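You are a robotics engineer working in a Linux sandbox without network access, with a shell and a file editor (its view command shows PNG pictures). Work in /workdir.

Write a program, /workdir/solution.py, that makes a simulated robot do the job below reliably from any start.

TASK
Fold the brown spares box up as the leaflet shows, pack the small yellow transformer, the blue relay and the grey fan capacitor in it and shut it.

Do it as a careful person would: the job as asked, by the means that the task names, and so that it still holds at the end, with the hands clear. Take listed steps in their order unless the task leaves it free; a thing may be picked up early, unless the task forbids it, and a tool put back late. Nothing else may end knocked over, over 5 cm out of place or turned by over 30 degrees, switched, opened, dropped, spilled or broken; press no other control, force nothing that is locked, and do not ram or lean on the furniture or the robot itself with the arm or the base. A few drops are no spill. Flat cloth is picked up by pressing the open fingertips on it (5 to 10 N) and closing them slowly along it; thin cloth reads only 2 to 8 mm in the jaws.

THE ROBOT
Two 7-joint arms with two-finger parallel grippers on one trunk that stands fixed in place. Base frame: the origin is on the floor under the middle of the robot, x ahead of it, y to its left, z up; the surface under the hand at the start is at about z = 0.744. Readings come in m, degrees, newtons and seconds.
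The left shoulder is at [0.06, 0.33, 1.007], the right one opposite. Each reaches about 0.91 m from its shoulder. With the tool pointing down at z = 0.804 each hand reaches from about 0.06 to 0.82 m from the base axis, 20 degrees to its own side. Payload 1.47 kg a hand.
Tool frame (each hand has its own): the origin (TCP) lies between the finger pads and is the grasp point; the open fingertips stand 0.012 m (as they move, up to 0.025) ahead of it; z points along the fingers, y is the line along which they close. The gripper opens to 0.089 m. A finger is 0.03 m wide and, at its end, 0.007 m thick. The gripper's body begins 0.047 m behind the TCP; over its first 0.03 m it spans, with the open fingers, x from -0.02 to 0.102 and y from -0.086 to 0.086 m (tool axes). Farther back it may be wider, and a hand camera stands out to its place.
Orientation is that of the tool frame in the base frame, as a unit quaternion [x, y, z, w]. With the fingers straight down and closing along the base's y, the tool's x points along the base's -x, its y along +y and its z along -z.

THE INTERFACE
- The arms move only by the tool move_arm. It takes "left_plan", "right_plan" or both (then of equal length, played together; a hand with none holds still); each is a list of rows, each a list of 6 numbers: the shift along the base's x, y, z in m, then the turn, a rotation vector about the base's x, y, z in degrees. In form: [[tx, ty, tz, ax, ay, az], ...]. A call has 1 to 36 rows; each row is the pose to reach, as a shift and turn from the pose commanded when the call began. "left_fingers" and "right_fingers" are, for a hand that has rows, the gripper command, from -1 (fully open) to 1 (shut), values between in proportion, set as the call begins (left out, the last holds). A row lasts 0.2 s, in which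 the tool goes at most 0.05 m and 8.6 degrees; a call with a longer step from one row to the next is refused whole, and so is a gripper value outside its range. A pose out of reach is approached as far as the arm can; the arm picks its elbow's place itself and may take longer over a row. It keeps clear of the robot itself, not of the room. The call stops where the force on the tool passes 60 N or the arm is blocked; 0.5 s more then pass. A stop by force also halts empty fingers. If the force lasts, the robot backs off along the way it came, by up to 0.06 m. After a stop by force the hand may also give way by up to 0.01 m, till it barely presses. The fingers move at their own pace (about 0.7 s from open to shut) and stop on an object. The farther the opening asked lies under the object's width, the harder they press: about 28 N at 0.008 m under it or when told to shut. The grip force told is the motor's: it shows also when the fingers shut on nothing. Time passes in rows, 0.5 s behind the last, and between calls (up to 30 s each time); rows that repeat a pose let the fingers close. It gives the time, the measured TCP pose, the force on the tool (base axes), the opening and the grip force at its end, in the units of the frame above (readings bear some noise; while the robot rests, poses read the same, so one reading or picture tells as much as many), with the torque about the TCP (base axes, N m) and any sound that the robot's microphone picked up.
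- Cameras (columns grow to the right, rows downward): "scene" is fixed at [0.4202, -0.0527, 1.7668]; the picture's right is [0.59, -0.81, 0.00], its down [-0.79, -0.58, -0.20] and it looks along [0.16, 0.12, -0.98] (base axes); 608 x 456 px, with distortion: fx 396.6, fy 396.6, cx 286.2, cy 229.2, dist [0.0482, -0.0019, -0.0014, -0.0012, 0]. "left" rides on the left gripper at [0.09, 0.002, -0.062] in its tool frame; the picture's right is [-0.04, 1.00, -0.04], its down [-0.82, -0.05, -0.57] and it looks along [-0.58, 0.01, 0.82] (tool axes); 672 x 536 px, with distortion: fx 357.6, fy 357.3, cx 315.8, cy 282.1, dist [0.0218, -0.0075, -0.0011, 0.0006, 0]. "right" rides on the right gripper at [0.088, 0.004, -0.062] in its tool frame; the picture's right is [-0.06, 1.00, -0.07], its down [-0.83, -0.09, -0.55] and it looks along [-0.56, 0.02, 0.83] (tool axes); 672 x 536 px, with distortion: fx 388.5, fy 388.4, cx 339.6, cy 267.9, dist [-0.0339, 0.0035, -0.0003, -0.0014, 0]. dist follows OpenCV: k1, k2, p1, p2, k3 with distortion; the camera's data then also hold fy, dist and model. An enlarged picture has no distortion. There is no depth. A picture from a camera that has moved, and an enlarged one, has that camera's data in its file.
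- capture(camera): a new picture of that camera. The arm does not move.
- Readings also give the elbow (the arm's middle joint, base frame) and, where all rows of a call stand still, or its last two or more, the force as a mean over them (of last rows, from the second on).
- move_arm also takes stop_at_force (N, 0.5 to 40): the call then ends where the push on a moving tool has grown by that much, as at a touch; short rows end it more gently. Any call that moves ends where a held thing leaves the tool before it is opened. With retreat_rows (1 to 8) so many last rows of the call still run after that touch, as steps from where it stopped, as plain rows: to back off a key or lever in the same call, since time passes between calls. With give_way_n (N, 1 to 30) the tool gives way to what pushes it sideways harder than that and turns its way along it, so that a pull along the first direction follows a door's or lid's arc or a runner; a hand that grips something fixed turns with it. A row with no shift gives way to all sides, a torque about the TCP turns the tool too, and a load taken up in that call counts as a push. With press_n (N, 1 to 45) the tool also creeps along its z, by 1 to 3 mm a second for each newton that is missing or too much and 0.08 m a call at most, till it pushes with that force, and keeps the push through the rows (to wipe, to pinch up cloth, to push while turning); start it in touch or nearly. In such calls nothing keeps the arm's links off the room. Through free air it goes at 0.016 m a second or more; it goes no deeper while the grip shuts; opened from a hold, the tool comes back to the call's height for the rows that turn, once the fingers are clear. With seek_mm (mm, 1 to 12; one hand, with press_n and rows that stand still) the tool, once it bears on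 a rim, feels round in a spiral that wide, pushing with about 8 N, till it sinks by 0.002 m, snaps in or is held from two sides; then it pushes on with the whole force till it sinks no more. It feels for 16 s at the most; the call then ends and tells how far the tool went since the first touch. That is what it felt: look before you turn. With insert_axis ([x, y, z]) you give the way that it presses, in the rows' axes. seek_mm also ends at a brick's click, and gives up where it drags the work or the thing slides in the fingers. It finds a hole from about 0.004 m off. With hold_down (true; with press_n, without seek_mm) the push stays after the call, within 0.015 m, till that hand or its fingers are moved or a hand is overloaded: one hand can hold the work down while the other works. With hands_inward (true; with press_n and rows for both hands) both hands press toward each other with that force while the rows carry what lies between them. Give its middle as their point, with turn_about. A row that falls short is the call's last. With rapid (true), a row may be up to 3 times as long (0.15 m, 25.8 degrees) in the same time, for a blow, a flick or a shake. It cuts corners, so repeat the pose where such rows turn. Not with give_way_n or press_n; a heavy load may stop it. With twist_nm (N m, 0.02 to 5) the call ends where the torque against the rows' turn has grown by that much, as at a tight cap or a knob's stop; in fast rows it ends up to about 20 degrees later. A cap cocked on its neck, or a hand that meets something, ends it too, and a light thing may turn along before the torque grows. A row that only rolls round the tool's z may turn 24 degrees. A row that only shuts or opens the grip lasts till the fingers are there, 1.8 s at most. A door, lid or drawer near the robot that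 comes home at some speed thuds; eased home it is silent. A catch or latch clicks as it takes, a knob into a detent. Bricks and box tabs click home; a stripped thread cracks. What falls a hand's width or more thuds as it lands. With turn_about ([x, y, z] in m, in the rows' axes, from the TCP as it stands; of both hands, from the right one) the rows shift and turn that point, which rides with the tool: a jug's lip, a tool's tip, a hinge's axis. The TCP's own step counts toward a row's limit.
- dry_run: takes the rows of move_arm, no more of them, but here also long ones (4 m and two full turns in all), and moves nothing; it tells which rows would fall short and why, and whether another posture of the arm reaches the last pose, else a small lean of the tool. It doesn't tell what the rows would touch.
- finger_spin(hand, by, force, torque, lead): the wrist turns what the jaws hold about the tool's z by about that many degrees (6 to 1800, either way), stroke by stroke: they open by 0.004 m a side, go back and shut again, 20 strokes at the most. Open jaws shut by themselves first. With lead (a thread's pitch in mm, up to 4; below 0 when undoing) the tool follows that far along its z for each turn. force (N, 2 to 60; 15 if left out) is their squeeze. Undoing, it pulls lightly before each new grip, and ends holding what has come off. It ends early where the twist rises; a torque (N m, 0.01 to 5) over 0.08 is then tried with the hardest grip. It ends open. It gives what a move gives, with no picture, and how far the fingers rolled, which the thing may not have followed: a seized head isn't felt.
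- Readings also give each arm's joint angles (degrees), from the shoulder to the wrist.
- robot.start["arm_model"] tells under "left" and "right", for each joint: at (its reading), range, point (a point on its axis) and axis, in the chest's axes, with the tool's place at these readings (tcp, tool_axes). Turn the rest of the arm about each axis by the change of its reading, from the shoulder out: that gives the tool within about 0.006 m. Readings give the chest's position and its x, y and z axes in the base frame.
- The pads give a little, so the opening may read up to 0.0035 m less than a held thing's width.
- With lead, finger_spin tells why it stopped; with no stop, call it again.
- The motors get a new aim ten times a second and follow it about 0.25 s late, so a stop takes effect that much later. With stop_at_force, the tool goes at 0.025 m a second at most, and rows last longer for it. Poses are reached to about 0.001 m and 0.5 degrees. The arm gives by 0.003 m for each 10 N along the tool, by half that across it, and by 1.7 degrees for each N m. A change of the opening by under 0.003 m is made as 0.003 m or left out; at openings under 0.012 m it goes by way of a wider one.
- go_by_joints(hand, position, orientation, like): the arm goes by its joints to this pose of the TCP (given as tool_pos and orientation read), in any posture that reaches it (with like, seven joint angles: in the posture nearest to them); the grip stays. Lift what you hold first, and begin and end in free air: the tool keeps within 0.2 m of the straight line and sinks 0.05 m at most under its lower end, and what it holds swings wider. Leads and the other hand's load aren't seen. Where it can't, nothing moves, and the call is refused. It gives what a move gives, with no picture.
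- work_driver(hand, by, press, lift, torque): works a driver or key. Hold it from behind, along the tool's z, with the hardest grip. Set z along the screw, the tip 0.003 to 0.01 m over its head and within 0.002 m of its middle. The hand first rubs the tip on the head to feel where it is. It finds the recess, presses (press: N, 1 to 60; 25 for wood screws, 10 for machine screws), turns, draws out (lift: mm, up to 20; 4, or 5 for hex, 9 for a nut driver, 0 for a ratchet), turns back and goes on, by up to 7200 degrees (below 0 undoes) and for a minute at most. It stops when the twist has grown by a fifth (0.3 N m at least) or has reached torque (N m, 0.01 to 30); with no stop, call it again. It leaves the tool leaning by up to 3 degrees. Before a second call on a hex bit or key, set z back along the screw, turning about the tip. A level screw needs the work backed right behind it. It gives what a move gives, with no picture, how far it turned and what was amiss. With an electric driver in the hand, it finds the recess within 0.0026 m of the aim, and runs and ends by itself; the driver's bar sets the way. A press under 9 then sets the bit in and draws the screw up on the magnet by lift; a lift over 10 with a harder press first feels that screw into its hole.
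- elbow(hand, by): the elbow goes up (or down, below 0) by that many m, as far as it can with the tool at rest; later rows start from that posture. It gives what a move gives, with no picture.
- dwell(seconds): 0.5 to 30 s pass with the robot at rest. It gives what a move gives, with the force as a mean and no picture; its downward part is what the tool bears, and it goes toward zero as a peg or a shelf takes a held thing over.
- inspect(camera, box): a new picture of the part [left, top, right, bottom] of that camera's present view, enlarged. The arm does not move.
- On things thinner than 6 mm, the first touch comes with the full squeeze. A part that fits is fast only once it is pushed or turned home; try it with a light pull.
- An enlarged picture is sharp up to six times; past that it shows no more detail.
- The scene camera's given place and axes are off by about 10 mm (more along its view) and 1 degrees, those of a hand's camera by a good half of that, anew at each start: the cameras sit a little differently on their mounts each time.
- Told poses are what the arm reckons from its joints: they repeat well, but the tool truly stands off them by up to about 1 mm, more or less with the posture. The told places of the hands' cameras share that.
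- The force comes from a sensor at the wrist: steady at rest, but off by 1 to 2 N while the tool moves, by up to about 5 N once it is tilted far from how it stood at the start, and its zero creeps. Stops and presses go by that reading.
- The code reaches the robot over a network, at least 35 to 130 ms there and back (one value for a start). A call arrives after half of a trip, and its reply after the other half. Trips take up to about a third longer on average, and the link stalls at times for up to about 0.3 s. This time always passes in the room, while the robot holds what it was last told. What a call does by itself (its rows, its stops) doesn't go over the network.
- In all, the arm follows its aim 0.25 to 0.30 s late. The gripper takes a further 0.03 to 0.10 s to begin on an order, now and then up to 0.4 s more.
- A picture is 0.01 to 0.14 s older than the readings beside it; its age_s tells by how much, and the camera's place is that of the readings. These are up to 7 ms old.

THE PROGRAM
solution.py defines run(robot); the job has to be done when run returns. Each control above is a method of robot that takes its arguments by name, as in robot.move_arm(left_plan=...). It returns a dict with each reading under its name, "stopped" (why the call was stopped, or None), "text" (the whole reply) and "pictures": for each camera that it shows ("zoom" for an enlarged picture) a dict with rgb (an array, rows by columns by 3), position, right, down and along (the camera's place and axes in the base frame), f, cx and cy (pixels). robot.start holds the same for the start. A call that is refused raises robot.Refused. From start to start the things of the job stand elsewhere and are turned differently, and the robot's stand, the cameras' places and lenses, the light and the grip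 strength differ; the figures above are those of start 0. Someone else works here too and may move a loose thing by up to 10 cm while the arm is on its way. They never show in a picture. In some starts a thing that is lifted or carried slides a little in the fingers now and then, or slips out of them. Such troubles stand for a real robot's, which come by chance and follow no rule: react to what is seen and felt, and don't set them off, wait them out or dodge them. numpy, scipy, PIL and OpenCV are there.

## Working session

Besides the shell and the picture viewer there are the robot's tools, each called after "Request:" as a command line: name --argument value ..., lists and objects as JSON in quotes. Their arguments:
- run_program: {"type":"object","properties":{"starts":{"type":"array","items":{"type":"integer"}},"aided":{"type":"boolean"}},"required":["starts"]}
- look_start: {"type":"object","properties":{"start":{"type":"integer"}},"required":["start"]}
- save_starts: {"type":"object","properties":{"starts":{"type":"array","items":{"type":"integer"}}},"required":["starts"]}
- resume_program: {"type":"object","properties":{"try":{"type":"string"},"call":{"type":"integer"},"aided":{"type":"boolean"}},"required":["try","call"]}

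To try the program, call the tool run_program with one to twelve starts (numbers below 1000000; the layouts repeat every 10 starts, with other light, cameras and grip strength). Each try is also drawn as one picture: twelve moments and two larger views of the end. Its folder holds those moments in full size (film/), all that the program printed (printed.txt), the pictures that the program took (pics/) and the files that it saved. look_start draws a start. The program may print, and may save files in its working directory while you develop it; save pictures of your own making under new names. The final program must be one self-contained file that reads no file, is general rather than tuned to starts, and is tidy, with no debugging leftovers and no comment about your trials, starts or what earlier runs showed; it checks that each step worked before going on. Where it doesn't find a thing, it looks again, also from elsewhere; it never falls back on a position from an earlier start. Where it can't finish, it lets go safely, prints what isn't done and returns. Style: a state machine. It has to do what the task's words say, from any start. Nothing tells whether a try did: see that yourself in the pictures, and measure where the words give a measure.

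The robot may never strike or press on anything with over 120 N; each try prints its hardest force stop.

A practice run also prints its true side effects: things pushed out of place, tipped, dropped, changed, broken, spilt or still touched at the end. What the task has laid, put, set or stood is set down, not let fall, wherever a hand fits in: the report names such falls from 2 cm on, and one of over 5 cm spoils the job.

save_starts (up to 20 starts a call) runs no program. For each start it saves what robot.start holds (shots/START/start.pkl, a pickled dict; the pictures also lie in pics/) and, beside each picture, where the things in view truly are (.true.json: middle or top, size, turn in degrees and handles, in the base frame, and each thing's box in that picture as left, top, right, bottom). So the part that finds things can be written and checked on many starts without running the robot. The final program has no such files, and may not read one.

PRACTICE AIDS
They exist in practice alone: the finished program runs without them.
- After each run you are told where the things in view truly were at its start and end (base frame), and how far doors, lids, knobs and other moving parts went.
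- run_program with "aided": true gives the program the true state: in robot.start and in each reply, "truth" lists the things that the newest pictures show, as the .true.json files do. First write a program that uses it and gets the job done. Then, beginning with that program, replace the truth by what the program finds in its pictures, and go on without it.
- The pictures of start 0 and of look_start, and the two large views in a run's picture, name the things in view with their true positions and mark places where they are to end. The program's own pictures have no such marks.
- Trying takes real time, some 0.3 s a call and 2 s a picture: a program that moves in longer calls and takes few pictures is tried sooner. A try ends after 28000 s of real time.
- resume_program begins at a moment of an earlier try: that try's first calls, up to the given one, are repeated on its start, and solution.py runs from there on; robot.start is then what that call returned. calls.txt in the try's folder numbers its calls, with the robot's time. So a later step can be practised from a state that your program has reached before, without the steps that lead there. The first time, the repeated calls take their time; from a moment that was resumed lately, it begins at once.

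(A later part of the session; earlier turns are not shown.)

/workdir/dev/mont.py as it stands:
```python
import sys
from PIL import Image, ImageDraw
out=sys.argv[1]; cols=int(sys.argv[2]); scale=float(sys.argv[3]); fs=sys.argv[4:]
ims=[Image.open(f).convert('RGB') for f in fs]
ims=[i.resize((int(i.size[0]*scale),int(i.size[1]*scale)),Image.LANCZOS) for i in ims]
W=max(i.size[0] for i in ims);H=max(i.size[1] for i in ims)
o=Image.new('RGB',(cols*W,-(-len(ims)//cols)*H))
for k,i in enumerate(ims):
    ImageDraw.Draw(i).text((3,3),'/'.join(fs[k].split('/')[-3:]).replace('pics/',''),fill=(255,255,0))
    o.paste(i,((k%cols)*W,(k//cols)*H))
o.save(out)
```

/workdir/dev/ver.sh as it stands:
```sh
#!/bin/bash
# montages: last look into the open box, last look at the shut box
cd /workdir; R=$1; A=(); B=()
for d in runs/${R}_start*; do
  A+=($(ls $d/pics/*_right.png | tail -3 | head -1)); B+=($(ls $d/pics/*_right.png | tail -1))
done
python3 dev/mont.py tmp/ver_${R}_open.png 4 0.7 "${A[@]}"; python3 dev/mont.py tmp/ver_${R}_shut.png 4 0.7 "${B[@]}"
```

Request:
run_program --starts '[201349,312450,423561,534672,645783,756894,867905,978016,189127,290238]'

```text
start 201349: the program ran to its end; ended at 924 s after 471 calls; force stops 0; side effects: none; picture: runs/080_start201349/film.png
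truly, at the start (base frame, m): brown spares box middle [0.629, 0.14, 0.744], turned -2.0 degrees; small yellow transformer middle [0.785, 0.085, 0.753], turned 30.0 degrees; brown spares box inside top [0.629, 0.141, 0.745], turned -2.0 degrees; blue relay middle [0.76, -0.1, 0.753], turned 154.0 degrees; grey fan capacitor middle [0.653, -0.187, 0.752], turned -82.0 degrees; brown spares box left front ear middle [0.514, 0.041, 0.744], turned to -0.0 degrees (shut 90.0, open 0.0); brown spares box left side middle [0.518, 0.144, 0.744], turned to -0.0 degrees (shut 90.0, open 0.0); brown spares box left back ear middle [0.522, 0.244, 0.744], turned to 0.0 degrees (shut 90.0, open 0.0); brown spares box inner wall middle [0.623, -0.015, 0.744], turned to 0.0 degrees (shut 90.0, open 0.0); brown spares box wall top middle [0.624, 0.012, 0.744], turned to -0.0 degrees (shut 90.0, open 0.0); brown spares box left lid wing middle [0.536, 0.343, 0.744], turned to 0.0 degrees (shut 90.0, open 0.0); brown spares box front wall middle [0.625, 0.039, 0.744], turned to -0.0 degrees (shut 90.0, open 0.0); brown spares box back wall middle [0.632, 0.24, 0.744], turned to -0.0 degrees (shut 90.0, open 0.0); brown spares box lid middle [0.636, 0.336, 0.744], turned to 0.0 degrees (shut 90.0, open 0.0); brown spares box right front ear middle [0.735, 0.033, 0.744], turned to -0.0 degrees (shut 90.0, open 0.0); brown spares box lid flap middle [0.639, 0.427, 0.744], turned to 0.0 degrees (shut 90.0, open 0.0)
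truly, at the end (base frame, m): brown spares box middle [0.598, -0.006, 0.744], turned 0.0 degrees; brown spares box inside top [0.598, -0.005, 0.745], turned 0.0 degrees; brown spares box wall top middle [0.598, -0.08, 0.792], turned to 87.5 degrees (shut 90.0, open 0.0); brown spares box lid flap middle [0.598, -0.072, 0.77], turned to 86.3 degrees (shut 90.0, open 0.0); brown spares box front wall middle [0.598, -0.083, 0.768], turned to 89.4 degrees (shut 90.0, open 0.0); brown spares box inner wall middle [0.598, -0.076, 0.768], turned to 91.7 degrees (shut 90.0, open 0.0); brown spares box lid middle [0.598, 0.001, 0.791], turned to 93.4 degrees (shut 90.0, open 0.0); brown spares box left lid wing middle [0.518, -0.002, 0.772], turned to 95.1 degrees (shut 90.0, open 0.0); brown spares box left side middle [0.511, -0.006, 0.768], turned to 90.2 degrees (shut 90.0, open 0.0); brown spares box back wall middle [0.598, 0.071, 0.768], turned to 87.4 degrees (shut 90.0, open 0.0); brown spares box right lid wing middle [0.678, -0.002, 0.772], turned to 95.0 degrees (shut 90.0, open 0.0); brown spares box right side middle [0.684, -0.006, 0.768], turned to 91.5 degrees (shut 90.0, open 0.0)
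truly, parts that move: brown spares box left front ear turns from 90 (shut) to 0 (open) degrees: -0 at the start, -71.5 to 153.5 on the way, 89.6 at the end; brown spares box left side turns from 90 (shut) to 0 (open) degrees: -0 at the start, -0 to 159.2 on the way, 90.2 at the end; brown spares box left back ear turns from 90 (shut) to 0 (open) degrees: 0 at the start, -73.3 to 158.1 on the way, 89.4 at the end; brown spares box inner wall turns from 90 (shut) to 0 (open) degrees: 0 at the start, -0.1 to 103.6 on the way, 91.7 at the end; brown spares box wall top turns from 90 (shut) to 0 (open) degrees: -0 at the start, -0.3 to 98 on the way, 87.5 at the end; brown spares box left lid wing turns from 90 (shut) to 0 (open) degrees: 0 at the start, 0 to 163.8 on the way, 95.1 at the end; brown spares box front wall turns from 90 (shut) to 0 (open) degrees: -0 at the start, -1.5 to 90.6 on the way, 89.4 at the end; brown spares box back wall turns from 90 (shut) to 0 (open) degrees: -0 at the start, -1.1 to 90.5 on the way, 87.4 at the end

start 312450: the program ran to its end; ended at 981 s after 476 calls; force stops 0; side effects: none; picture: runs/080_start312450/film.png
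truly, at the start (base frame, m): brown spares box middle [0.628, 0.159, 0.745], turned 2.0 degrees; small yellow transformer middle [0.524, -0.102, 0.754], turned -86.0 degrees; brown spares box inside top [0.628, 0.161, 0.747], turned 2.0 degrees; blue relay middle [0.61, -0.086, 0.755], turned 155.0 degrees; grey fan capacitor middle [0.753, -0.02, 0.753], turned 65.0 degrees; brown spares box left front ear middle [0.521, 0.053, 0.745], turned to -0.0 degrees (shut 90.0, open 0.0); brown spares box left back ear middle [0.514, 0.255, 0.745], turned to 0.0 degrees (shut 90.0, open 0.0); brown spares box inner wall middle [0.633, 0.004, 0.745], turned to 0.0 degrees (shut 90.0, open 0.0); brown spares box left side middle [0.517, 0.155, 0.745], turned to 0.0 degrees (shut 90.0, open 0.0); brown spares box wall top middle [0.632, 0.031, 0.745], turned to -0.0 degrees (shut 90.0, open 0.0); brown spares box left lid wing middle [0.521, 0.354, 0.745], turned to 0.0 degrees (shut 90.0, open 0.0); brown spares box front wall middle [0.631, 0.058, 0.745], turned to -0.0 degrees (shut 90.0, open 0.0); brown spares box back wall middle [0.624, 0.26, 0.745], turned to -0.0 degrees (shut 90.0, open 0.0); brown spares box lid middle [0.621, 0.355, 0.745], turned to 0.0 degrees (shut 90.0, open 0.0); brown spares box right front ear middle [0.742, 0.06, 0.745], turned to -0.0 degrees (shut 90.0, open 0.0)
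truly, at the end (base frame, m): brown spares box middle [0.563, 0.004, 0.745], turned 0.0 degrees; brown spares box inside top [0.563, 0.005, 0.747], turned 0.0 degrees; brown spares box wall top middle [0.563, -0.07, 0.794], turned to 85.7 degrees (shut 90.0, open 0.0); brown spares box lid flap middle [0.563, -0.062, 0.772], turned to 86.3 degrees (shut 90.0, open 0.0); brown spares box front wall middle [0.563, -0.073, 0.769], turned to 89.4 degrees (shut 90.0, open 0.0); brown spares box inner wall middle [0.563, -0.066, 0.77], turned to 93.5 degrees (shut 90.0, open 0.0); brown spares box lid middle [0.563, 0.011, 0.792], turned to 93.3 degrees (shut 90.0, open 0.0); brown spares box left lid wing middle [0.483, 0.008, 0.774], turned to 96.9 degrees (shut 90.0, open 0.0); brown spares box left side middle [0.476, 0.003, 0.769], turned to 90.1 degrees (shut 90.0, open 0.0); brown spares box back wall middle [0.562, 0.081, 0.769], turned to 87.4 degrees (shut 90.0, open 0.0); brown spares box right lid wing middle [0.642, 0.008, 0.774], turned to 96.5 degrees (shut 90.0, open 0.0); brown spares box right side middle [0.649, 0.004, 0.769], turned to 91.1 degrees (shut 90.0, open 0.0); leaflet middle [0.939, 0.272, 0.876], turned -73.0 degrees
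truly, parts that move: brown spares box left front ear turns from 90 (shut) to 0 (open) degrees: -0 at the start, -73.2 to 153.7 on the way, 89.6 at the end; brown spares box left back ear turns from 90 (shut) to 0 (open) degrees: 0 at the start, -73.9 to 156.2 on the way, 89.4 at the end; brown spares box inner wall turns from 90 (shut) to 0 (open) degrees: 0 at the start, 0 to 109.5 on the way, 93.5 at the end; brown spares box left side turns from 90 (shut) to 0 (open) degrees: 0 at the start, 0 to 159.5 on the way, 90.1 at the end; brown spares box wall top turns from 90 (shut) to 0 (open) degrees: -0 at the start, -0.1 to 98.3 on the way, 85.7 at the end; brown spares box left lid wing turns from 90 (shut) to 0 (open) degrees: 0 at the start, 0 to 167.1 on the way, 96.9 at the end; brown spares box front wall turns from 90 (shut) to 0 (open) degrees: -0 at the start, -1.9 to 90.6 on the way, 89.4 at the end; brown spares box back wall turns from 90 (shut) to 0 (open) degrees: -0 at the start, -1.1 to 90.5 on the way, 87.4 at the end

start 423561: the program ran to its end; ended at 976 s after 484 calls; force stops 0; side effects: none; picture: runs/080_start423561/film.png
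truly, at the start (base frame, m): brown spares box middle [0.599, 0.141, 0.751], turned 17.0 degrees; small yellow transformer middle [0.513, -0.128, 0.762], turned -59.0 degrees; brown spares box inside top [0.598, 0.143, 0.752], turned 17.0 degrees; blue relay middle [0.691, -0.077, 0.76], turned -148.0 degrees; grey fan capacitor middle [0.635, -0.163, 0.76], turned 164.0 degrees; brown spares box left back ear middle [0.464, 0.204, 0.751], turned to 0.0 degrees (shut 90.0, open 0.0); brown spares box left side middle [0.493, 0.109, 0.751], turned to 0.0 degrees (shut 90.0, open 0.0); brown spares box left lid wing middle [0.445, 0.302, 0.751], turned to 0.0 degrees (shut 90.0, open 0.0); brown spares box back wall middle [0.569, 0.237, 0.751], turned to -0.0 degrees (shut 90.0, open 0.0); brown spares box left front ear middle [0.523, 0.011, 0.751], turned to -0.0 degrees (shut 90.0, open 0.0); brown spares box lid middle [0.541, 0.329, 0.751], turned to -0.0 degrees (shut 90.0, open 0.0); brown spares box front wall middle [0.629, 0.045, 0.751], turned to -0.0 degrees (shut 90.0, open 0.0); brown spares box wall top middle [0.637, 0.019, 0.751], turned to -0.0 degrees (shut 90.0, open 0.0); brown spares box right back ear middle [0.675, 0.269, 0.751], turned to 0.0 degrees (shut 90.0, open 0.0); brown spares box inner wall middle [0.645, -0.007, 0.751], turned to -0.0 degrees (shut 90.0, open 0.0); brown spares box right side middle [0.705, 0.174, 0.751], turned to 0.0 degrees (shut 90.0, open 0.0)
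truly, at the end (base frame, m): brown spares box middle [0.562, -0.007, 0.751], turned 0.0 degrees; brown spares box inside top [0.562, -0.005, 0.752], turned 0.0 degrees; brown spares box wall top middle [0.561, -0.08, 0.799], turned to 83.5 degrees (shut 90.0, open 0.0); brown spares box lid flap middle [0.561, -0.072, 0.777], turned to 86.3 degrees (shut 90.0, open 0.0); brown spares box front wall middle [0.561, -0.084, 0.775], turned to 89.4 degrees (shut 90.0, open 0.0); brown spares box inner wall middle [0.561, -0.077, 0.776], turned to 95.6 degrees (shut 90.0, open 0.0); brown spares box lid middle [0.562, 0.0, 0.798], turned to 93.4 degrees (shut 90.0, open 0.0); brown spares box left lid wing middle [0.482, -0.002, 0.78], turned to 97.4 degrees (shut 90.0, open 0.0); brown spares box left side middle [0.475, -0.007, 0.775], turned to 90.0 degrees (shut 90.0, open 0.0); brown spares box back wall middle [0.562, 0.071, 0.775], turned to 87.5 degrees (shut 90.0, open 0.0); brown spares box right lid wing middle [0.641, -0.003, 0.78], turned to 96.8 degrees (shut 90.0, open 0.0); brown spares box right side middle [0.648, -0.007, 0.775], turned to 89.9 degrees (shut 90.0, open 0.0)
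truly, parts that move: brown spares box left back ear turns from 90 (shut) to 0 (open) degrees: 0 at the start, -72.6 to 158.5 on the way, 89.4 at the end; brown spares box left side turns from 90 (shut) to 0 (open) degrees: 0 at the start, 0 to 159.1 on the way, 90 at the end; brown spares box left lid wing turns from 90 (shut) to 0 (open) degrees: 0 at the start, -0.1 to 167.3 on the way, 97.4 at the end; brown spares box back wall turns from 90 (shut) to 0 (open) degrees: -0 at the start, -1.1 to 90.5 on the way, 87.5 at the end; brown spares box left front ear turns from 90 (shut) to 0 (open) degrees: -0 at the start, -72.4 to 154.1 on the way, 89.6 at the end; brown spares box lid turns from 90 (shut) to 0 (open) degrees: -0 at the start, -0.2 to 93.4 on the way, 93.4 at the end; brown spares box front wall turns from 90 (shut) to 0 (open) degrees: -0 at the start, -0.7 to 90.6 on the way, 89.4 at the end; brown spares box wall top turns from 90 (shut) to 0 (open) degrees: -0 at the start, -0 to 97.9 on the way, 83.5 at the end

start 534672: the program ran to its end; ended at 967 s after 482 calls; force stops 0; side effects: none; picture: runs/080_start534672/film.png
truly, at the start (base frame, m): brown spares box middle [0.628, 0.176, 0.737], turned -23.0 degrees; small yellow transformer middle [0.787, 0.007, 0.747], turned 86.0 degrees; brown spares box inside top [0.629, 0.178, 0.738], turned -23.0 degrees; blue relay middle [0.537, -0.033, 0.746], turned -90.0 degrees; grey fan capacitor middle [0.654, -0.077, 0.745], turned 99.0 degrees; brown spares box left front ear middle [0.486, 0.125, 0.737], turned to -0.0 degrees (shut 90.0, open 0.0); brown spares box left side middle [0.526, 0.22, 0.737], turned to 0.0 degrees (shut 90.0, open 0.0); brown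 spares box left back ear middle [0.566, 0.312, 0.737], turned to 0.0 degrees (shut 90.0, open 0.0); brown spares box front wall middle [0.589, 0.083, 0.737], turned to -0.0 degrees (shut 90.0, open 0.0); brown spares box inner wall middle [0.567, 0.033, 0.737], turned to 0.0 degrees (shut 90.0, open 0.0); brown spares box wall top middle [0.578, 0.058, 0.737], turned to -0.0 degrees (shut 90.0, open 0.0); brown spares box back wall middle [0.668, 0.269, 0.737], turned to -0.0 degrees (shut 90.0, open 0.0); brown spares box left lid wing middle [0.614, 0.399, 0.737], turned to 0.0 degrees (shut 90.0, open 0.0); brown spares box right front ear middle [0.69, 0.038, 0.737], turned to -0.0 degrees (shut 90.0, open 0.0); brown spares box right side middle [0.73, 0.133, 0.737], turned to 0.0 degrees (shut 90.0, open 0.0)
truly, at the end (base frame, m): brown spares box middle [0.546, 0.017, 0.737], turned -1.0 degrees; brown spares box inside top [0.546, 0.019, 0.738], turned -1.0 degrees; brown spares box wall top middle [0.545, -0.056, 0.785], turned to 83.1 degrees (shut 90.0, open 0.0); brown spares box lid flap middle [0.545, -0.048, 0.766], turned to 87.3 degrees (shut 90.0, open 0.0); brown spares box front wall middle [0.545, -0.06, 0.761], turned to 89.4 degrees (shut 90.0, open 0.0); brown spares box inner wall middle [0.545, -0.053, 0.762], turned to 96.0 degrees (shut 90.0, open 0.0); brown spares box lid middle [0.546, 0.024, 0.785], turned to 92.3 degrees (shut 90.0, open 0.0); brown spares box left lid wing middle [0.466, 0.022, 0.767], turned to 95.7 degrees (shut 90.0, open 0.0); brown spares box left side middle [0.46, 0.019, 0.761], turned to 90.4 degrees (shut 90.0, open 0.0); brown spares box back wall middle [0.547, 0.095, 0.761], turned to 87.3 degrees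 (shut 90.0, open 0.0); brown spares box right lid wing middle [0.627, 0.02, 0.767], turned to 94.4 degrees (shut 90.0, open 0.0); brown spares box right side middle [0.632, 0.016, 0.761], turned to 91.3 degrees (shut 90.0, open 0.0)
truly, parts that move: brown spares box left front ear turns from 90 (shut) to 0 (open) degrees: -0 at the start, -74.2 to 152.1 on the way, 89.6 at the end; brown spares box left side turns from 90 (shut) to 0 (open) degrees: 0 at the start, 0 to 159.6 on the way, 90.4 at the end; brown spares box left back ear turns from 90 (shut) to 0 (open) degrees: 0 at the start, -74.4 to 156.3 on the way, 89.4 at the end; brown spares box front wall turns from 90 (shut) to 0 (open) degrees: -0 at the start, -1.9 to 90.5 on the way, 89.4 at the end; brown spares box inner wall turns from 90 (shut) to 0 (open) degrees: 0 at the start, 0 to 108.8 on the way, 96 at the end; brown spares box wall top turns from 90 (shut) to 0 (open) degrees: -0 at the start, -0.2 to 98 on the way, 83.1 at the end; brown spares box back wall turns from 90 (shut) to 0 (open) degrees: -0 at the start, -1.1 to 90.5 on the way, 87.3 at the end; brown spares box left lid wing turns from 90 (shut) to 0 (open) degrees: 0 at the start, 0 to 165.4 on the way, 95.7 at the end

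start 645783: the program ran to its end; ended at 1023 s after 478 calls; force stops 0; side effects: none; picture: runs/080_start645783/film.png
truly, at the start (base frame, m): brown spares box middle [0.619, 0.263, 0.736], turned -31.0 degrees; small yellow transformer middle [0.651, -0.126, 0.746], turned 137.0 degrees; brown spares box inside top [0.619, 0.264, 0.738], turned -31.0 degrees; blue relay middle [0.805, -0.038, 0.746], turned 37.0 degrees; grey fan capacitor middle [0.724, -0.069, 0.745], turned -47.0 degrees; brown spares box left front ear middle [0.471, 0.233, 0.736], turned to -0.0 degrees (shut 90.0, open 0.0); brown spares box inner wall middle [0.538, 0.13, 0.736], turned to 0.0 degrees (shut 90.0, open 0.0); brown spares box wall top middle [0.552, 0.153, 0.736], turned to -0.0 degrees (shut 90.0, open 0.0); brown spares box front wall middle [0.566, 0.177, 0.736], turned to -0.0 degrees (shut 90.0, open 0.0); brown spares box left side middle [0.524, 0.32, 0.736], turned to -0.0 degrees (shut 90.0, open 0.0); brown spares box right front ear middle [0.66, 0.118, 0.736], turned to -0.0 degrees (shut 90.0, open 0.0); brown spares box left back ear middle [0.576, 0.406, 0.736], turned to 0.0 degrees (shut 90.0, open 0.0); brown spares box right side middle [0.713, 0.206, 0.736], turned to 0.0 degrees (shut 90.0, open 0.0); brown spares box back wall middle [0.671, 0.349, 0.736], turned to -0.0 degrees (shut 90.0, open 0.0)
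truly, at the end (base frame, m): brown spares box wall top middle [0.598, -0.059, 0.785], turned to 83.7 degrees (shut 90.0, open 0.0); brown spares box lid flap middle [0.598, -0.05, 0.766], turned to 87.4 degrees (shut 90.0, open 0.0); brown spares box front wall middle [0.598, -0.062, 0.761], turned to 89.4 degrees (shut 90.0, open 0.0); brown spares box inner wall middle [0.598, -0.055, 0.762], turned to 95.4 degrees (shut 90.0, open 0.0); brown spares box lid middle [0.598, 0.022, 0.785], turned to 92.1 degrees (shut 90.0, open 0.0); brown spares box left lid wing middle [0.517, 0.019, 0.767], turned to 92.4 degrees (shut 90.0, open 0.0); brown spares box left side middle [0.512, 0.015, 0.761], turned to 90.2 degrees (shut 90.0, open 0.0); brown spares box back wall middle [0.599, 0.093, 0.761], turned to 87.3 degrees (shut 90.0, open 0.0); brown spares box right lid wing middle [0.679, 0.018, 0.767], turned to 92.9 degrees (shut 90.0, open 0.0); brown spares box right side middle [0.684, 0.014, 0.761], turned to 91.2 degrees (shut 90.0, open 0.0)
truly, parts that move: brown spares box left front ear turns from 90 (shut) to 0 (open) degrees: -0 at the start, -72.1 to 153 on the way, 89.6 at the end; brown spares box inner wall turns from 90 (shut) to 0 (open) degrees: 0 at the start, -0.3 to 108.1 on the way, 95.4 at the end; brown spares box wall top turns from 90 (shut) to 0 (open) degrees: -0 at the start, -0.4 to 97.8 on the way, 83.7 at the end; brown spares box front wall turns from 90 (shut) to 0 (open) degrees: -0 at the start, -1.7 to 90.6 on the way, 89.4 at the end; brown spares box left side turns from 90 (shut) to 0 (open) degrees: -0 at the start, -0 to 159.1 on the way, 90.2 at the end; brown spares box right front ear turns from 90 (shut) to 0 (open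) degrees: -0 at the start, -69.8 to 155.2 on the way, 89.6 at the end; brown spares box left back ear turns from 90 (shut) to 0 (open) degrees: 0 at the start, -72.7 to 158 on the way, 89.4 at the end; brown spares box right side turns from 90 (shut) to 0 (open) degrees: 0 at the start, 0 to 158.7 on the way, 91.2 at the end

start 756894: the program ran to its end; ended at 1076 s after 515 calls; force stops 0; side effects: none; picture: runs/080_start756894/film.png
truly, at the start (base frame, m): brown spares box middle [0.596, 0.092, 0.748], turned -48.0 degrees; small yellow transformer middle [0.779, -0.122, 0.757], turned -68.0 degrees; brown spares box inside top [0.597, 0.093, 0.749], turned -48.0 degrees; blue relay middle [0.617, -0.178, 0.757], turned 161.0 degrees; grey fan capacitor middle [0.707, -0.16, 0.756], turned -54.0 degrees; brown spares box left front ear middle [0.446, 0.106, 0.748], turned to -0.0 degrees (shut 90.0, open 0.0); brown spares box left side middle [0.522, 0.174, 0.748], turned to 0.0 degrees (shut 90.0, open 0.0); brown spares box right front ear middle [0.593, -0.059, 0.748], turned to -0.0 degrees (shut 90.0, open 0.0); brown spares box inner wall middle [0.48, -0.011, 0.748], turned to -0.0 degrees (shut 90.0, open 0.0); brown spares box wall top middle [0.5, 0.006, 0.748], turned to -0.0 degrees (shut 90.0, open 0.0); brown spares box left back ear middle [0.597, 0.241, 0.748], turned to 0.0 degrees (shut 90.0, open 0.0); brown spares box front wall middle [0.521, 0.025, 0.748], turned to -0.0 degrees (shut 90.0, open 0.0); brown spares box back wall middle [0.671, 0.159, 0.748], turned to -0.0 degrees (shut 90.0, open 0.0); brown spares box left lid wing middle [0.678, 0.299, 0.748], turned to 0.0 degrees (shut 90.0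, open 0.0); brown spares box right side middle [0.669, 0.009, 0.748], turned to 0.0 degrees (shut 90.0, open 0.0)
truly, at the end (base frame, m): brown spares box middle [0.571, 0.009, 0.748], turned 0.0 degrees; brown spares box inside top [0.571, 0.011, 0.749], turned 0.0 degrees; brown spares box wall top middle [0.571, -0.064, 0.796], turned to 84.9 degrees (shut 90.0, open 0.0); brown spares box lid flap middle [0.571, -0.056, 0.775], turned to 86.7 degrees (shut 90.0, open 0.0); brown spares box front wall middle [0.571, -0.068, 0.772], turned to 89.4 degrees (shut 90.0, open 0.0); brown spares box inner wall middle [0.571, -0.06, 0.773], turned to 94.2 degrees (shut 90.0, open 0.0); brown spares box lid middle [0.571, 0.016, 0.795], turned to 93.0 degrees (shut 90.0, open 0.0); brown spares box left lid wing middle [0.492, 0.014, 0.777], turned to 97.8 degrees (shut 90.0, open 0.0); brown spares box left side middle [0.485, 0.01, 0.772], turned to 90.1 degrees (shut 90.0, open 0.0); brown spares box back wall middle [0.572, 0.087, 0.772], turned to 87.5 degrees (shut 90.0, open 0.0); brown spares box right lid wing middle [0.651, 0.013, 0.777], turned to 97.1 degrees (shut 90.0, open 0.0); brown spares box right side middle [0.657, 0.009, 0.772], turned to 91.4 degrees (shut 90.0, open 0.0); blue plug middle [0.528, 0.594, 0.752], turned 41.0 degrees
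truly, parts that move: brown spares box left front ear turns from 90 (shut) to 0 (open) degrees: -0 at the start, -73.2 to 155.1 on the way, 89.6 at the end; brown spares box left side turns from 90 (shut) to 0 (open) degrees: 0 at the start, 0 to 159.3 on the way, 90.1 at the end; brown spares box right front ear turns from 90 (shut) to 0 (open) degrees: -0 at the start, -73 to 154.8 on the way, 89.6 at the end; brown spares box inner wall turns from 90 (shut) to 0 (open) degrees: -0 at the start, -0.1 to 109.3 on the way, 94.2 at the end; brown spares box wall top turns from 90 (shut) to 0 (open) degrees: -0 at the start, -0.1 to 98.2 on the way, 84.9 at the end; brown spares box left back ear turns from 90 (shut) to 0 (open) degrees: 0 at the start, -73.2 to 157.9 on the way, 90 at the end; brown spares box front wall turns from 90 (shut) to 0 (open) degrees: -0 at the start, -1.7 to 90.6 on the way, 89.4 at the end; brown spares box back wall turns from 90 (shut) to 0 (open) degrees: -0 at the start, -1.2 to 90.6 on the way, 87.5 at the end
While trying to set the parts aside: the fingers did not close on the part

start 867905: the program ran to its end; ended at 1020 s after 491 calls; force stops 0; side effects: none; picture: runs/080_start867905/film.png
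truly, at the start (base frame, m): brown spares box middle [0.636, 0.211, 0.751], turned 0.0 degrees; small yellow transformer middle [0.638, -0.077, 0.761], turned 160.0 degrees; brown spares box inside top [0.636, 0.212, 0.752], turned 0.0 degrees; blue relay middle [0.732, -0.167, 0.76], turned -8.0 degrees; grey fan capacitor middle [0.728, -0.025, 0.76], turned 74.0 degrees; brown spares box left side middle [0.526, 0.211, 0.751], turned to 0.0 degrees (shut 90.0, open 0.0); brown spares box left back ear middle [0.526, 0.312, 0.751], turned to 0.0 degrees (shut 90.0, open 0.0); brown spares box left front ear middle [0.525, 0.109, 0.751], turned to -0.0 degrees (shut 90.0, open 0.0); brown spares box left lid wing middle [0.537, 0.411, 0.751], turned to 0.0 degrees (shut 90.0, open 0.0); brown spares box back wall middle [0.637, 0.311, 0.751], turned to -0.0 degrees (shut 90.0, open 0.0); brown spares box front wall middle [0.636, 0.11, 0.751], turned to -0.0 degrees (shut 90.0, open 0.0); brown spares box wall top middle [0.636, 0.083, 0.751], turned to -0.0 degrees (shut 90.0, open 0.0); brown spares box lid middle [0.637, 0.407, 0.751], turned to 0.0 degrees (shut 90.0, open 0.0); brown spares box inner wall middle [0.635, 0.056, 0.751], turned to 0.0 degrees (shut 90.0, open 0.0); brown spares box right side middle [0.747, 0.21, 0.751], turned to 0.0 degrees (shut 90.0, open 0.0); brown spares box right back ear middle [0.747, 0.31, 0.751], turned to 0.0 degrees (shut 90.0, open 0.0)
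truly, at the end (base frame, m): brown spares box middle [0.566, -0.01, 0.751], turned -1.0 degrees; brown spares box inside top [0.566, -0.008, 0.752], turned -1.0 degrees; brown spares box wall top middle [0.564, -0.083, 0.799], turned to 86.3 degrees (shut 90.0, open 0.0); brown spares box lid flap middle [0.564, -0.075, 0.779], turned to 86.8 degrees (shut 90.0, open 0.0); brown spares box front wall middle [0.564, -0.087, 0.775], turned to 89.4 degrees (shut 90.0, open 0.0); brown spares box inner wall middle [0.564, -0.079, 0.776], turned to 92.8 degrees (shut 90.0, open 0.0); brown spares box lid middle [0.566, -0.003, 0.799], turned to 92.9 degrees (shut 90.0, open 0.0); brown spares box left lid wing middle [0.486, -0.004, 0.78], turned to 97.5 degrees (shut 90.0, open 0.0); brown spares box left side middle [0.479, -0.008, 0.775], turned to 90.3 degrees (shut 90.0, open 0.0); brown spares box back wall middle [0.568, 0.068, 0.775], turned to 87.4 degrees (shut 90.0, open 0.0); brown spares box right lid wing middle [0.645, -0.008, 0.78], turned to 98.8 degrees (shut 90.0, open 0.0); brown spares box right side middle [0.652, -0.012, 0.775], turned to 91.5 degrees (shut 90.0, open 0.0)
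truly, parts that move: brown spares box left side turns from 90 (shut) to 0 (open) degrees: 0 at the start, 0 to 159 on the way, 90.3 at the end; brown spares box left back ear turns from 90 (shut) to 0 (open) degrees: 0 at the start, -72.5 to 157.6 on the way, 89.4 at the end; brown spares box left front ear turns from 90 (shut) to 0 (open) degrees: -0 at the start, -72.5 to 154.6 on the way, 89.6 at the end; brown spares box left lid wing turns from 90 (shut) to 0 (open) degrees: 0 at the start, -0.2 to 167.4 on the way, 97.5 at the end; brown spares box back wall turns from 90 (shut) to 0 (open) degrees: -0 at the start, -1.1 to 90.6 on the way, 87.4 at the end; brown spares box front wall turns from 90 (shut) to 0 (open) degrees: -0 at the start, -1.9 to 90.5 on the way, 89.4 at the end; brown spares box wall top turns from 90 (shut) to 0 (open) degrees: -0 at the start, -0.1 to 97.7 on the way, 86.3 at the end; brown spares box lid turns from 90 (shut) to 0 (open) degrees: 0 at the start, -0.7 to 92.9 on the way, 92.9 at the end

start 978016: the program ran to its end; ended at 949 s after 469 calls; force stops 0; side effects: none; picture: runs/080_start978016/film.png
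truly, at the start (base frame, m): brown spares box middle [0.575, 0.323, 0.733], turned 13.0 degrees; small yellow transformer middle [0.492, 0.037, 0.743], turned 130.0 degrees; brown spares box inside top [0.574, 0.325, 0.735], turned 13.0 degrees; blue relay middle [0.709, -0.012, 0.742], turned -70.0 degrees; grey fan capacitor middle [0.503, 0.106, 0.741], turned -33.0 degrees; brown spares box left side middle [0.467, 0.299, 0.733], turned to 0.0 degrees (shut 90.0, open 0.0); brown spares box left front ear middle [0.489, 0.199, 0.733], turned to -0.0 degrees (shut 90.0, open 0.0); brown spares box inner wall middle [0.609, 0.172, 0.733], turned to 0.0 degrees (shut 90.0, open 0.0); brown spares box left back ear middle [0.445, 0.396, 0.733], turned to 0.0 degrees (shut 90.0, open 0.0); brown spares box wall top middle [0.603, 0.198, 0.733], turned to -0.0 degrees (shut 90.0, open 0.0); brown spares box front wall middle [0.597, 0.225, 0.733], turned to -0.0 degrees (shut 90.0, open 0.0); brown spares box back wall middle [0.552, 0.421, 0.733], turned to -0.0 degrees (shut 90.0, open 0.0); brown spares box left lid wing middle [0.433, 0.495, 0.733], turned to 0.0 degrees (shut 90.0, open 0.0); brown spares box lid middle [0.531, 0.514, 0.733], turned to 0.0 degrees (shut 90.0, open 0.0)
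truly, at the end (base frame, m): brown spares box middle [0.526, 0.019, 0.733], turned 0.0 degrees; brown spares box inside top [0.526, 0.021, 0.735], turned 0.0 degrees; brown spares box wall top middle [0.526, -0.055, 0.781], turned to 87.8 degrees (shut 90.0, open 0.0); brown spares box lid flap middle [0.526, -0.046, 0.761], turned to 86.8 degrees (shut 90.0, open 0.0); brown spares box front wall middle [0.526, -0.058, 0.757], turned to 89.4 degrees (shut 90.0, open 0.0); brown spares box inner wall middle [0.526, -0.051, 0.758], turned to 91.4 degrees (shut 90.0, open 0.0); brown spares box lid middle [0.526, 0.026, 0.781], turned to 92.8 degrees (shut 90.0, open 0.0); brown spares box left lid wing middle [0.446, 0.024, 0.763], turned to 95.1 degrees (shut 90.0, open 0.0); brown spares box left side middle [0.44, 0.019, 0.757], turned to 90.2 degrees (shut 90.0, open 0.0); brown spares box back wall middle [0.527, 0.097, 0.757], turned to 87.4 degrees (shut 90.0, open 0.0); brown spares box right lid wing middle [0.607, 0.023, 0.763], turned to 95.1 degrees (shut 90.0, open 0.0); brown spares box right side middle [0.612, 0.018, 0.757], turned to 91.5 degrees (shut 90.0, open 0.0); leaflet middle [0.862, 0.334, 0.864], turned -85.0 degrees
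truly, parts that move: brown spares box left side turns from 90 (shut) to 0 (open) degrees: 0 at the start, 0 to 159.6 on the way, 90.2 at the end; brown spares box left front ear turns from 90 (shut) to 0 (open) degrees: -0 at the start, -73.7 to 155.7 on the way, 89.6 at the end; brown spares box inner wall turns from 90 (shut) to 0 (open) degrees: 0 at the start, 0 to 108.5 on the way, 91.4 at the end; brown spares box left back ear turns from 90 (shut) to 0 (open) degrees: 0 at the start, -74.5 to 159.9 on the way, 89.4 at the end; brown spares box wall top turns from 90 (shut) to 0 (open) degrees: -0 at the start, -0.1 to 98 on the way, 87.8 at the end; brown spares box front wall turns from 90 (shut) to 0 (open) degrees: -0 at the start, -1.4 to 90.5 on the way, 89.4 at the end; brown spares box back wall turns from 90 (shut) to 0 (open) degrees: -0 at the start, -1.1 to 90.6 on the way, 87.4 at the end; brown spares box left lid wing turns from 90 (shut) to 0 (open) degrees: 0 at the start, 0 to 164.1 on the way, 95.1 at the end

start 189127: the program ran to its end; ended at 955 s after 475 calls; force stops 0; side effects: none; picture: runs/080_start189127/film.png
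truly, at the start (base frame, m): brown spares box middle [0.643, 0.256, 0.75], turned -4.0 degrees; small yellow transformer middle [0.53, 0.068, 0.761], turned 124.0 degrees; brown spares box inside top [0.643, 0.258, 0.752], turned -4.0 degrees; blue relay middle [0.659, 0.057, 0.759], turned -10.0 degrees; grey fan capacitor middle [0.687, -0.109, 0.758], turned 80.0 degrees; brown spares box left side middle [0.532, 0.264, 0.75], turned to 0.0 degrees (shut 90.0, open 0.0); brown spares box left front ear middle [0.525, 0.162, 0.75], turned to -0.0 degrees (shut 90.0, open 0.0); brown spares box left back ear middle [0.54, 0.364, 0.75], turned to 0.0 degrees (shut 90.0, open 0.0); brown spares box front wall middle [0.635, 0.156, 0.75], turned to -0.0 degrees (shut 90.0, open 0.0); brown spares box back wall middle [0.65, 0.357, 0.75], turned to -0.0 degrees (shut 90.0, open 0.0); brown spares box left lid wing middle [0.557, 0.462, 0.75], turned to 0.0 degrees (shut 90.0, open 0.0); brown spares box wall top middle [0.633, 0.129, 0.75], turned to -0.0 degrees (shut 90.0, open 0.0); brown spares box inner wall middle [0.632, 0.102, 0.75], turned to 0.0 degrees (shut 90.0, open 0.0); brown spares box lid middle [0.657, 0.452, 0.75], turned to 0.0 degrees (shut 90.0, open 0.0); brown spares box right side middle [0.753, 0.248, 0.75], turned to 0.0 degrees (shut 90.0, open 0.0); brown spares box right front ear middle [0.746, 0.146, 0.75], turned to -0.0 degrees (shut 90.0, open 0.0)
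truly, at the end (base frame, m): brown spares box inside top [0.542, 0.015, 0.752], turned 0.0 degrees; brown spares box wall top middle [0.542, -0.061, 0.799], turned to 83.9 degrees (shut 90.0, open 0.0); brown spares box lid flap middle [0.542, -0.052, 0.778], turned to 86.7 degrees (shut 90.0, open 0.0); brown spares box front wall middle [0.542, -0.064, 0.774], turned to 89.4 degrees (shut 90.0, open 0.0); brown spares box inner wall middle [0.542, -0.057, 0.775], turned to 95.2 degrees (shut 90.0, open 0.0); brown spares box lid middle [0.542, 0.02, 0.798], turned to 93.0 degrees (shut 90.0, open 0.0); brown spares box left lid wing middle [0.462, 0.017, 0.78], turned to 96.2 degrees (shut 90.0, open 0.0); brown spares box left side middle [0.455, 0.013, 0.774], turned to 90.0 degrees (shut 90.0, open 0.0); brown spares box back wall middle [0.542, 0.091, 0.774], turned to 87.4 degrees (shut 90.0, open 0.0); brown spares box right lid wing middle [0.622, 0.017, 0.779], turned to 95.0 degrees (shut 90.0, open 0.0); brown spares box right side middle [0.628, 0.013, 0.774], turned to 91.4 degrees (shut 90.0, open 0.0)
truly, parts that move: brown spares box left side turns from 90 (shut) to 0 (open) degrees: 0 at the start, 0 to 159.8 on the way, 90 at the end; brown spares box left front ear turns from 90 (shut) to 0 (open) degrees: -0 at the start, -72.9 to 153.5 on the way, 89.6 at the end; brown spares box left back ear turns from 90 (shut) to 0 (open) degrees: 0 at the start, -75.1 to 157.3 on the way, 89.4 at the end; brown spares box front wall turns from 90 (shut) to 0 (open) degrees: -0 at the start, -1.9 to 90.6 on the way, 89.4 at the end; brown spares box back wall turns from 90 (shut) to 0 (open) degrees: -0 at the start, -1.2 to 90.5 on the way, 87.4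 at the end; brown spares box left lid wing turns from 90 (shut) to 0 (open) degrees: 0 at the start, -0.6 to 165.1 on the way, 96.2 at the end; brown spares box wall top turns from 90 (shut) to 0 (open) degrees: -0 at the start, -0.6 to 98.1 on the way, 83.9 at the end; brown spares box inner wall turns from 90 (shut) to 0 (open) degrees: 0 at the start, -0.3 to 108.9 on the way, 95.2 at the end

start 290238: the program ran to its end; ended at 952 s after 466 calls; force stops 0; side effects: none; picture: runs/080_start290238/film.png
truly, at the start (base frame, m): brown spares box middle [0.573, 0.196, 0.742], turned -33.0 degrees; small yellow transformer middle [0.647, -0.034, 0.752], turned 178.0 degrees; brown spares box inside top [0.574, 0.197, 0.744], turned -33.0 degrees; blue relay middle [0.542, -0.064, 0.752], turned -163.0 degrees; grey fan capacitor middle [0.559, -0.249, 0.75], turned 83.0 degrees; brown spares box left front ear middle [0.425, 0.169, 0.742], turned to -0.0 degrees (shut 90.0, open 0.0); brown spares box left side middle [0.48, 0.256, 0.742], turned to 0.0 degrees (shut 90.0, open 0.0); brown spares box front wall middle [0.519, 0.111, 0.742], turned to -0.0 degrees (shut 90.0, open 0.0); brown spares box wall top middle [0.504, 0.088, 0.742], turned to -0.0 degrees (shut 90.0, open 0.0); brown spares box inner wall middle [0.49, 0.065, 0.742], turned to 0.0 degrees (shut 90.0, open 0.0); brown spares box left back ear middle [0.534, 0.34, 0.742], turned to 0.0 degrees (shut 90.0, open 0.0); brown spares box back wall middle [0.628, 0.281, 0.742], turned to -0.0 degrees (shut 90.0, open 0.0); brown spares box right front ear middle [0.611, 0.05, 0.742], turned to -0.0 degrees (shut 90.0, open 0.0); brown spares box right side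 middle [0.667, 0.136, 0.742], turned to 0.0 degrees (shut 90.0, open 0.0); brown spares box left lid wing middle [0.596, 0.418, 0.742], turned to 0.0 degrees (shut 90.0, open 0.0); brown spares box right back ear middle [0.72, 0.221, 0.742], turned to 0.0 degrees (shut 90.0, open 0.0)
truly, at the end (base frame, m): brown spares box middle [0.526, 0.004, 0.742], turned 0.0 degrees; brown spares box inside top [0.526, 0.006, 0.744], turned 0.0 degrees; brown spares box wall top middle [0.526, -0.07, 0.791], turned to 84.2 degrees (shut 90.0, open 0.0); brown spares box lid flap middle [0.526, -0.061, 0.77], turned to 86.7 degrees (shut 90.0, open 0.0); brown spares box front wall middle [0.526, -0.073, 0.767], turned to 89.4 degrees (shut 90.0, open 0.0); brown spares box inner wall middle [0.526, -0.066, 0.767], turned to 94.9 degrees (shut 90.0, open 0.0); brown spares box lid middle [0.526, 0.011, 0.79], turned to 92.9 degrees (shut 90.0, open 0.0); brown spares box left lid wing middle [0.447, 0.008, 0.772], turned to 97.3 degrees (shut 90.0, open 0.0); brown spares box left side middle [0.44, 0.004, 0.767], turned to 90.3 degrees (shut 90.0, open 0.0); brown spares box back wall middle [0.526, 0.082, 0.767], turned to 87.4 degrees (shut 90.0, open 0.0); brown spares box right lid wing middle [0.606, 0.008, 0.772], turned to 96.4 degrees (shut 90.0, open 0.0); brown spares box right side middle [0.612, 0.004, 0.767], turned to 91.4 degrees (shut 90.0, open 0.0)
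truly, parts that move: brown spares box left front ear turns from 90 (shut) to 0 (open) degrees: -0 at the start, -73.2 to 153.6 on the way, 89.6 at the end; brown spares box left side turns from 90 (shut) to 0 (open) degrees: 0 at the start, 0 to 159.5 on the way, 90.3 at the end; brown spares box front wall turns from 90 (shut) to 0 (open) degrees: -0 at the start, -1.8 to 90.6 on the way, 89.4 at the end; brown spares box wall top turns from 90 (shut) to 0 (open) degrees: -0 at the start, -0.2 to 98.1 on the way, 84.2 at the end; brown spares box inner wall turns from 90 (shut) to 0 (open) degrees: 0 at the start, 0 to 108.5 on the way, 94.9 at the end; brown spares box left back ear turns from 90 (shut) to 0 (open) degrees: 0 at the start, -74.1 to 157.7 on the way, 89.4 at the end; brown spares box back wall turns from 90 (shut) to 0 (open) degrees: -0 at the start, -1.1 to 90.6 on the way, 87.4 at the end; brown spares box right front ear turns from 90 (shut) to 0 (open) degrees: -0 at the start, -72 to 154.8 on the way, 89.6 at the end
```

```bash
cd /workdir; cmp solution.py tmp/final_v4.py && cmp solution.py runs/080_start201349/solution.py && echo same; grep -nE "INJ|truth|open\(|pickle" solution.py; tail -n 5 runs/080_*/printed.txt | grep -v '^$'; dev/ver.sh 080; dev/ver.sh 070; ls tmp/ver_080* tmp/ver_070*
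```

```text
same
==> runs/080_start189127/printed.txt <==
==> runs/080_start201349/printed.txt <==
==> runs/080_start290238/printed.txt <==
==> runs/080_start312450/printed.txt <==
==> runs/080_start423561/printed.txt <==
==> runs/080_start534672/printed.txt <==
==> runs/080_start645783/printed.txt <==
==> runs/080_start756894/printed.txt <==
While trying to set the parts aside: the fingers did not close on the part
==> runs/080_start867905/printed.txt <==
==> runs/080_start978016/printed.txt <==
tmp/ver_070_open.png
tmp/ver_070_shut.png
tmp/ver_080_open.png
tmp/ver_080_shut.png
```

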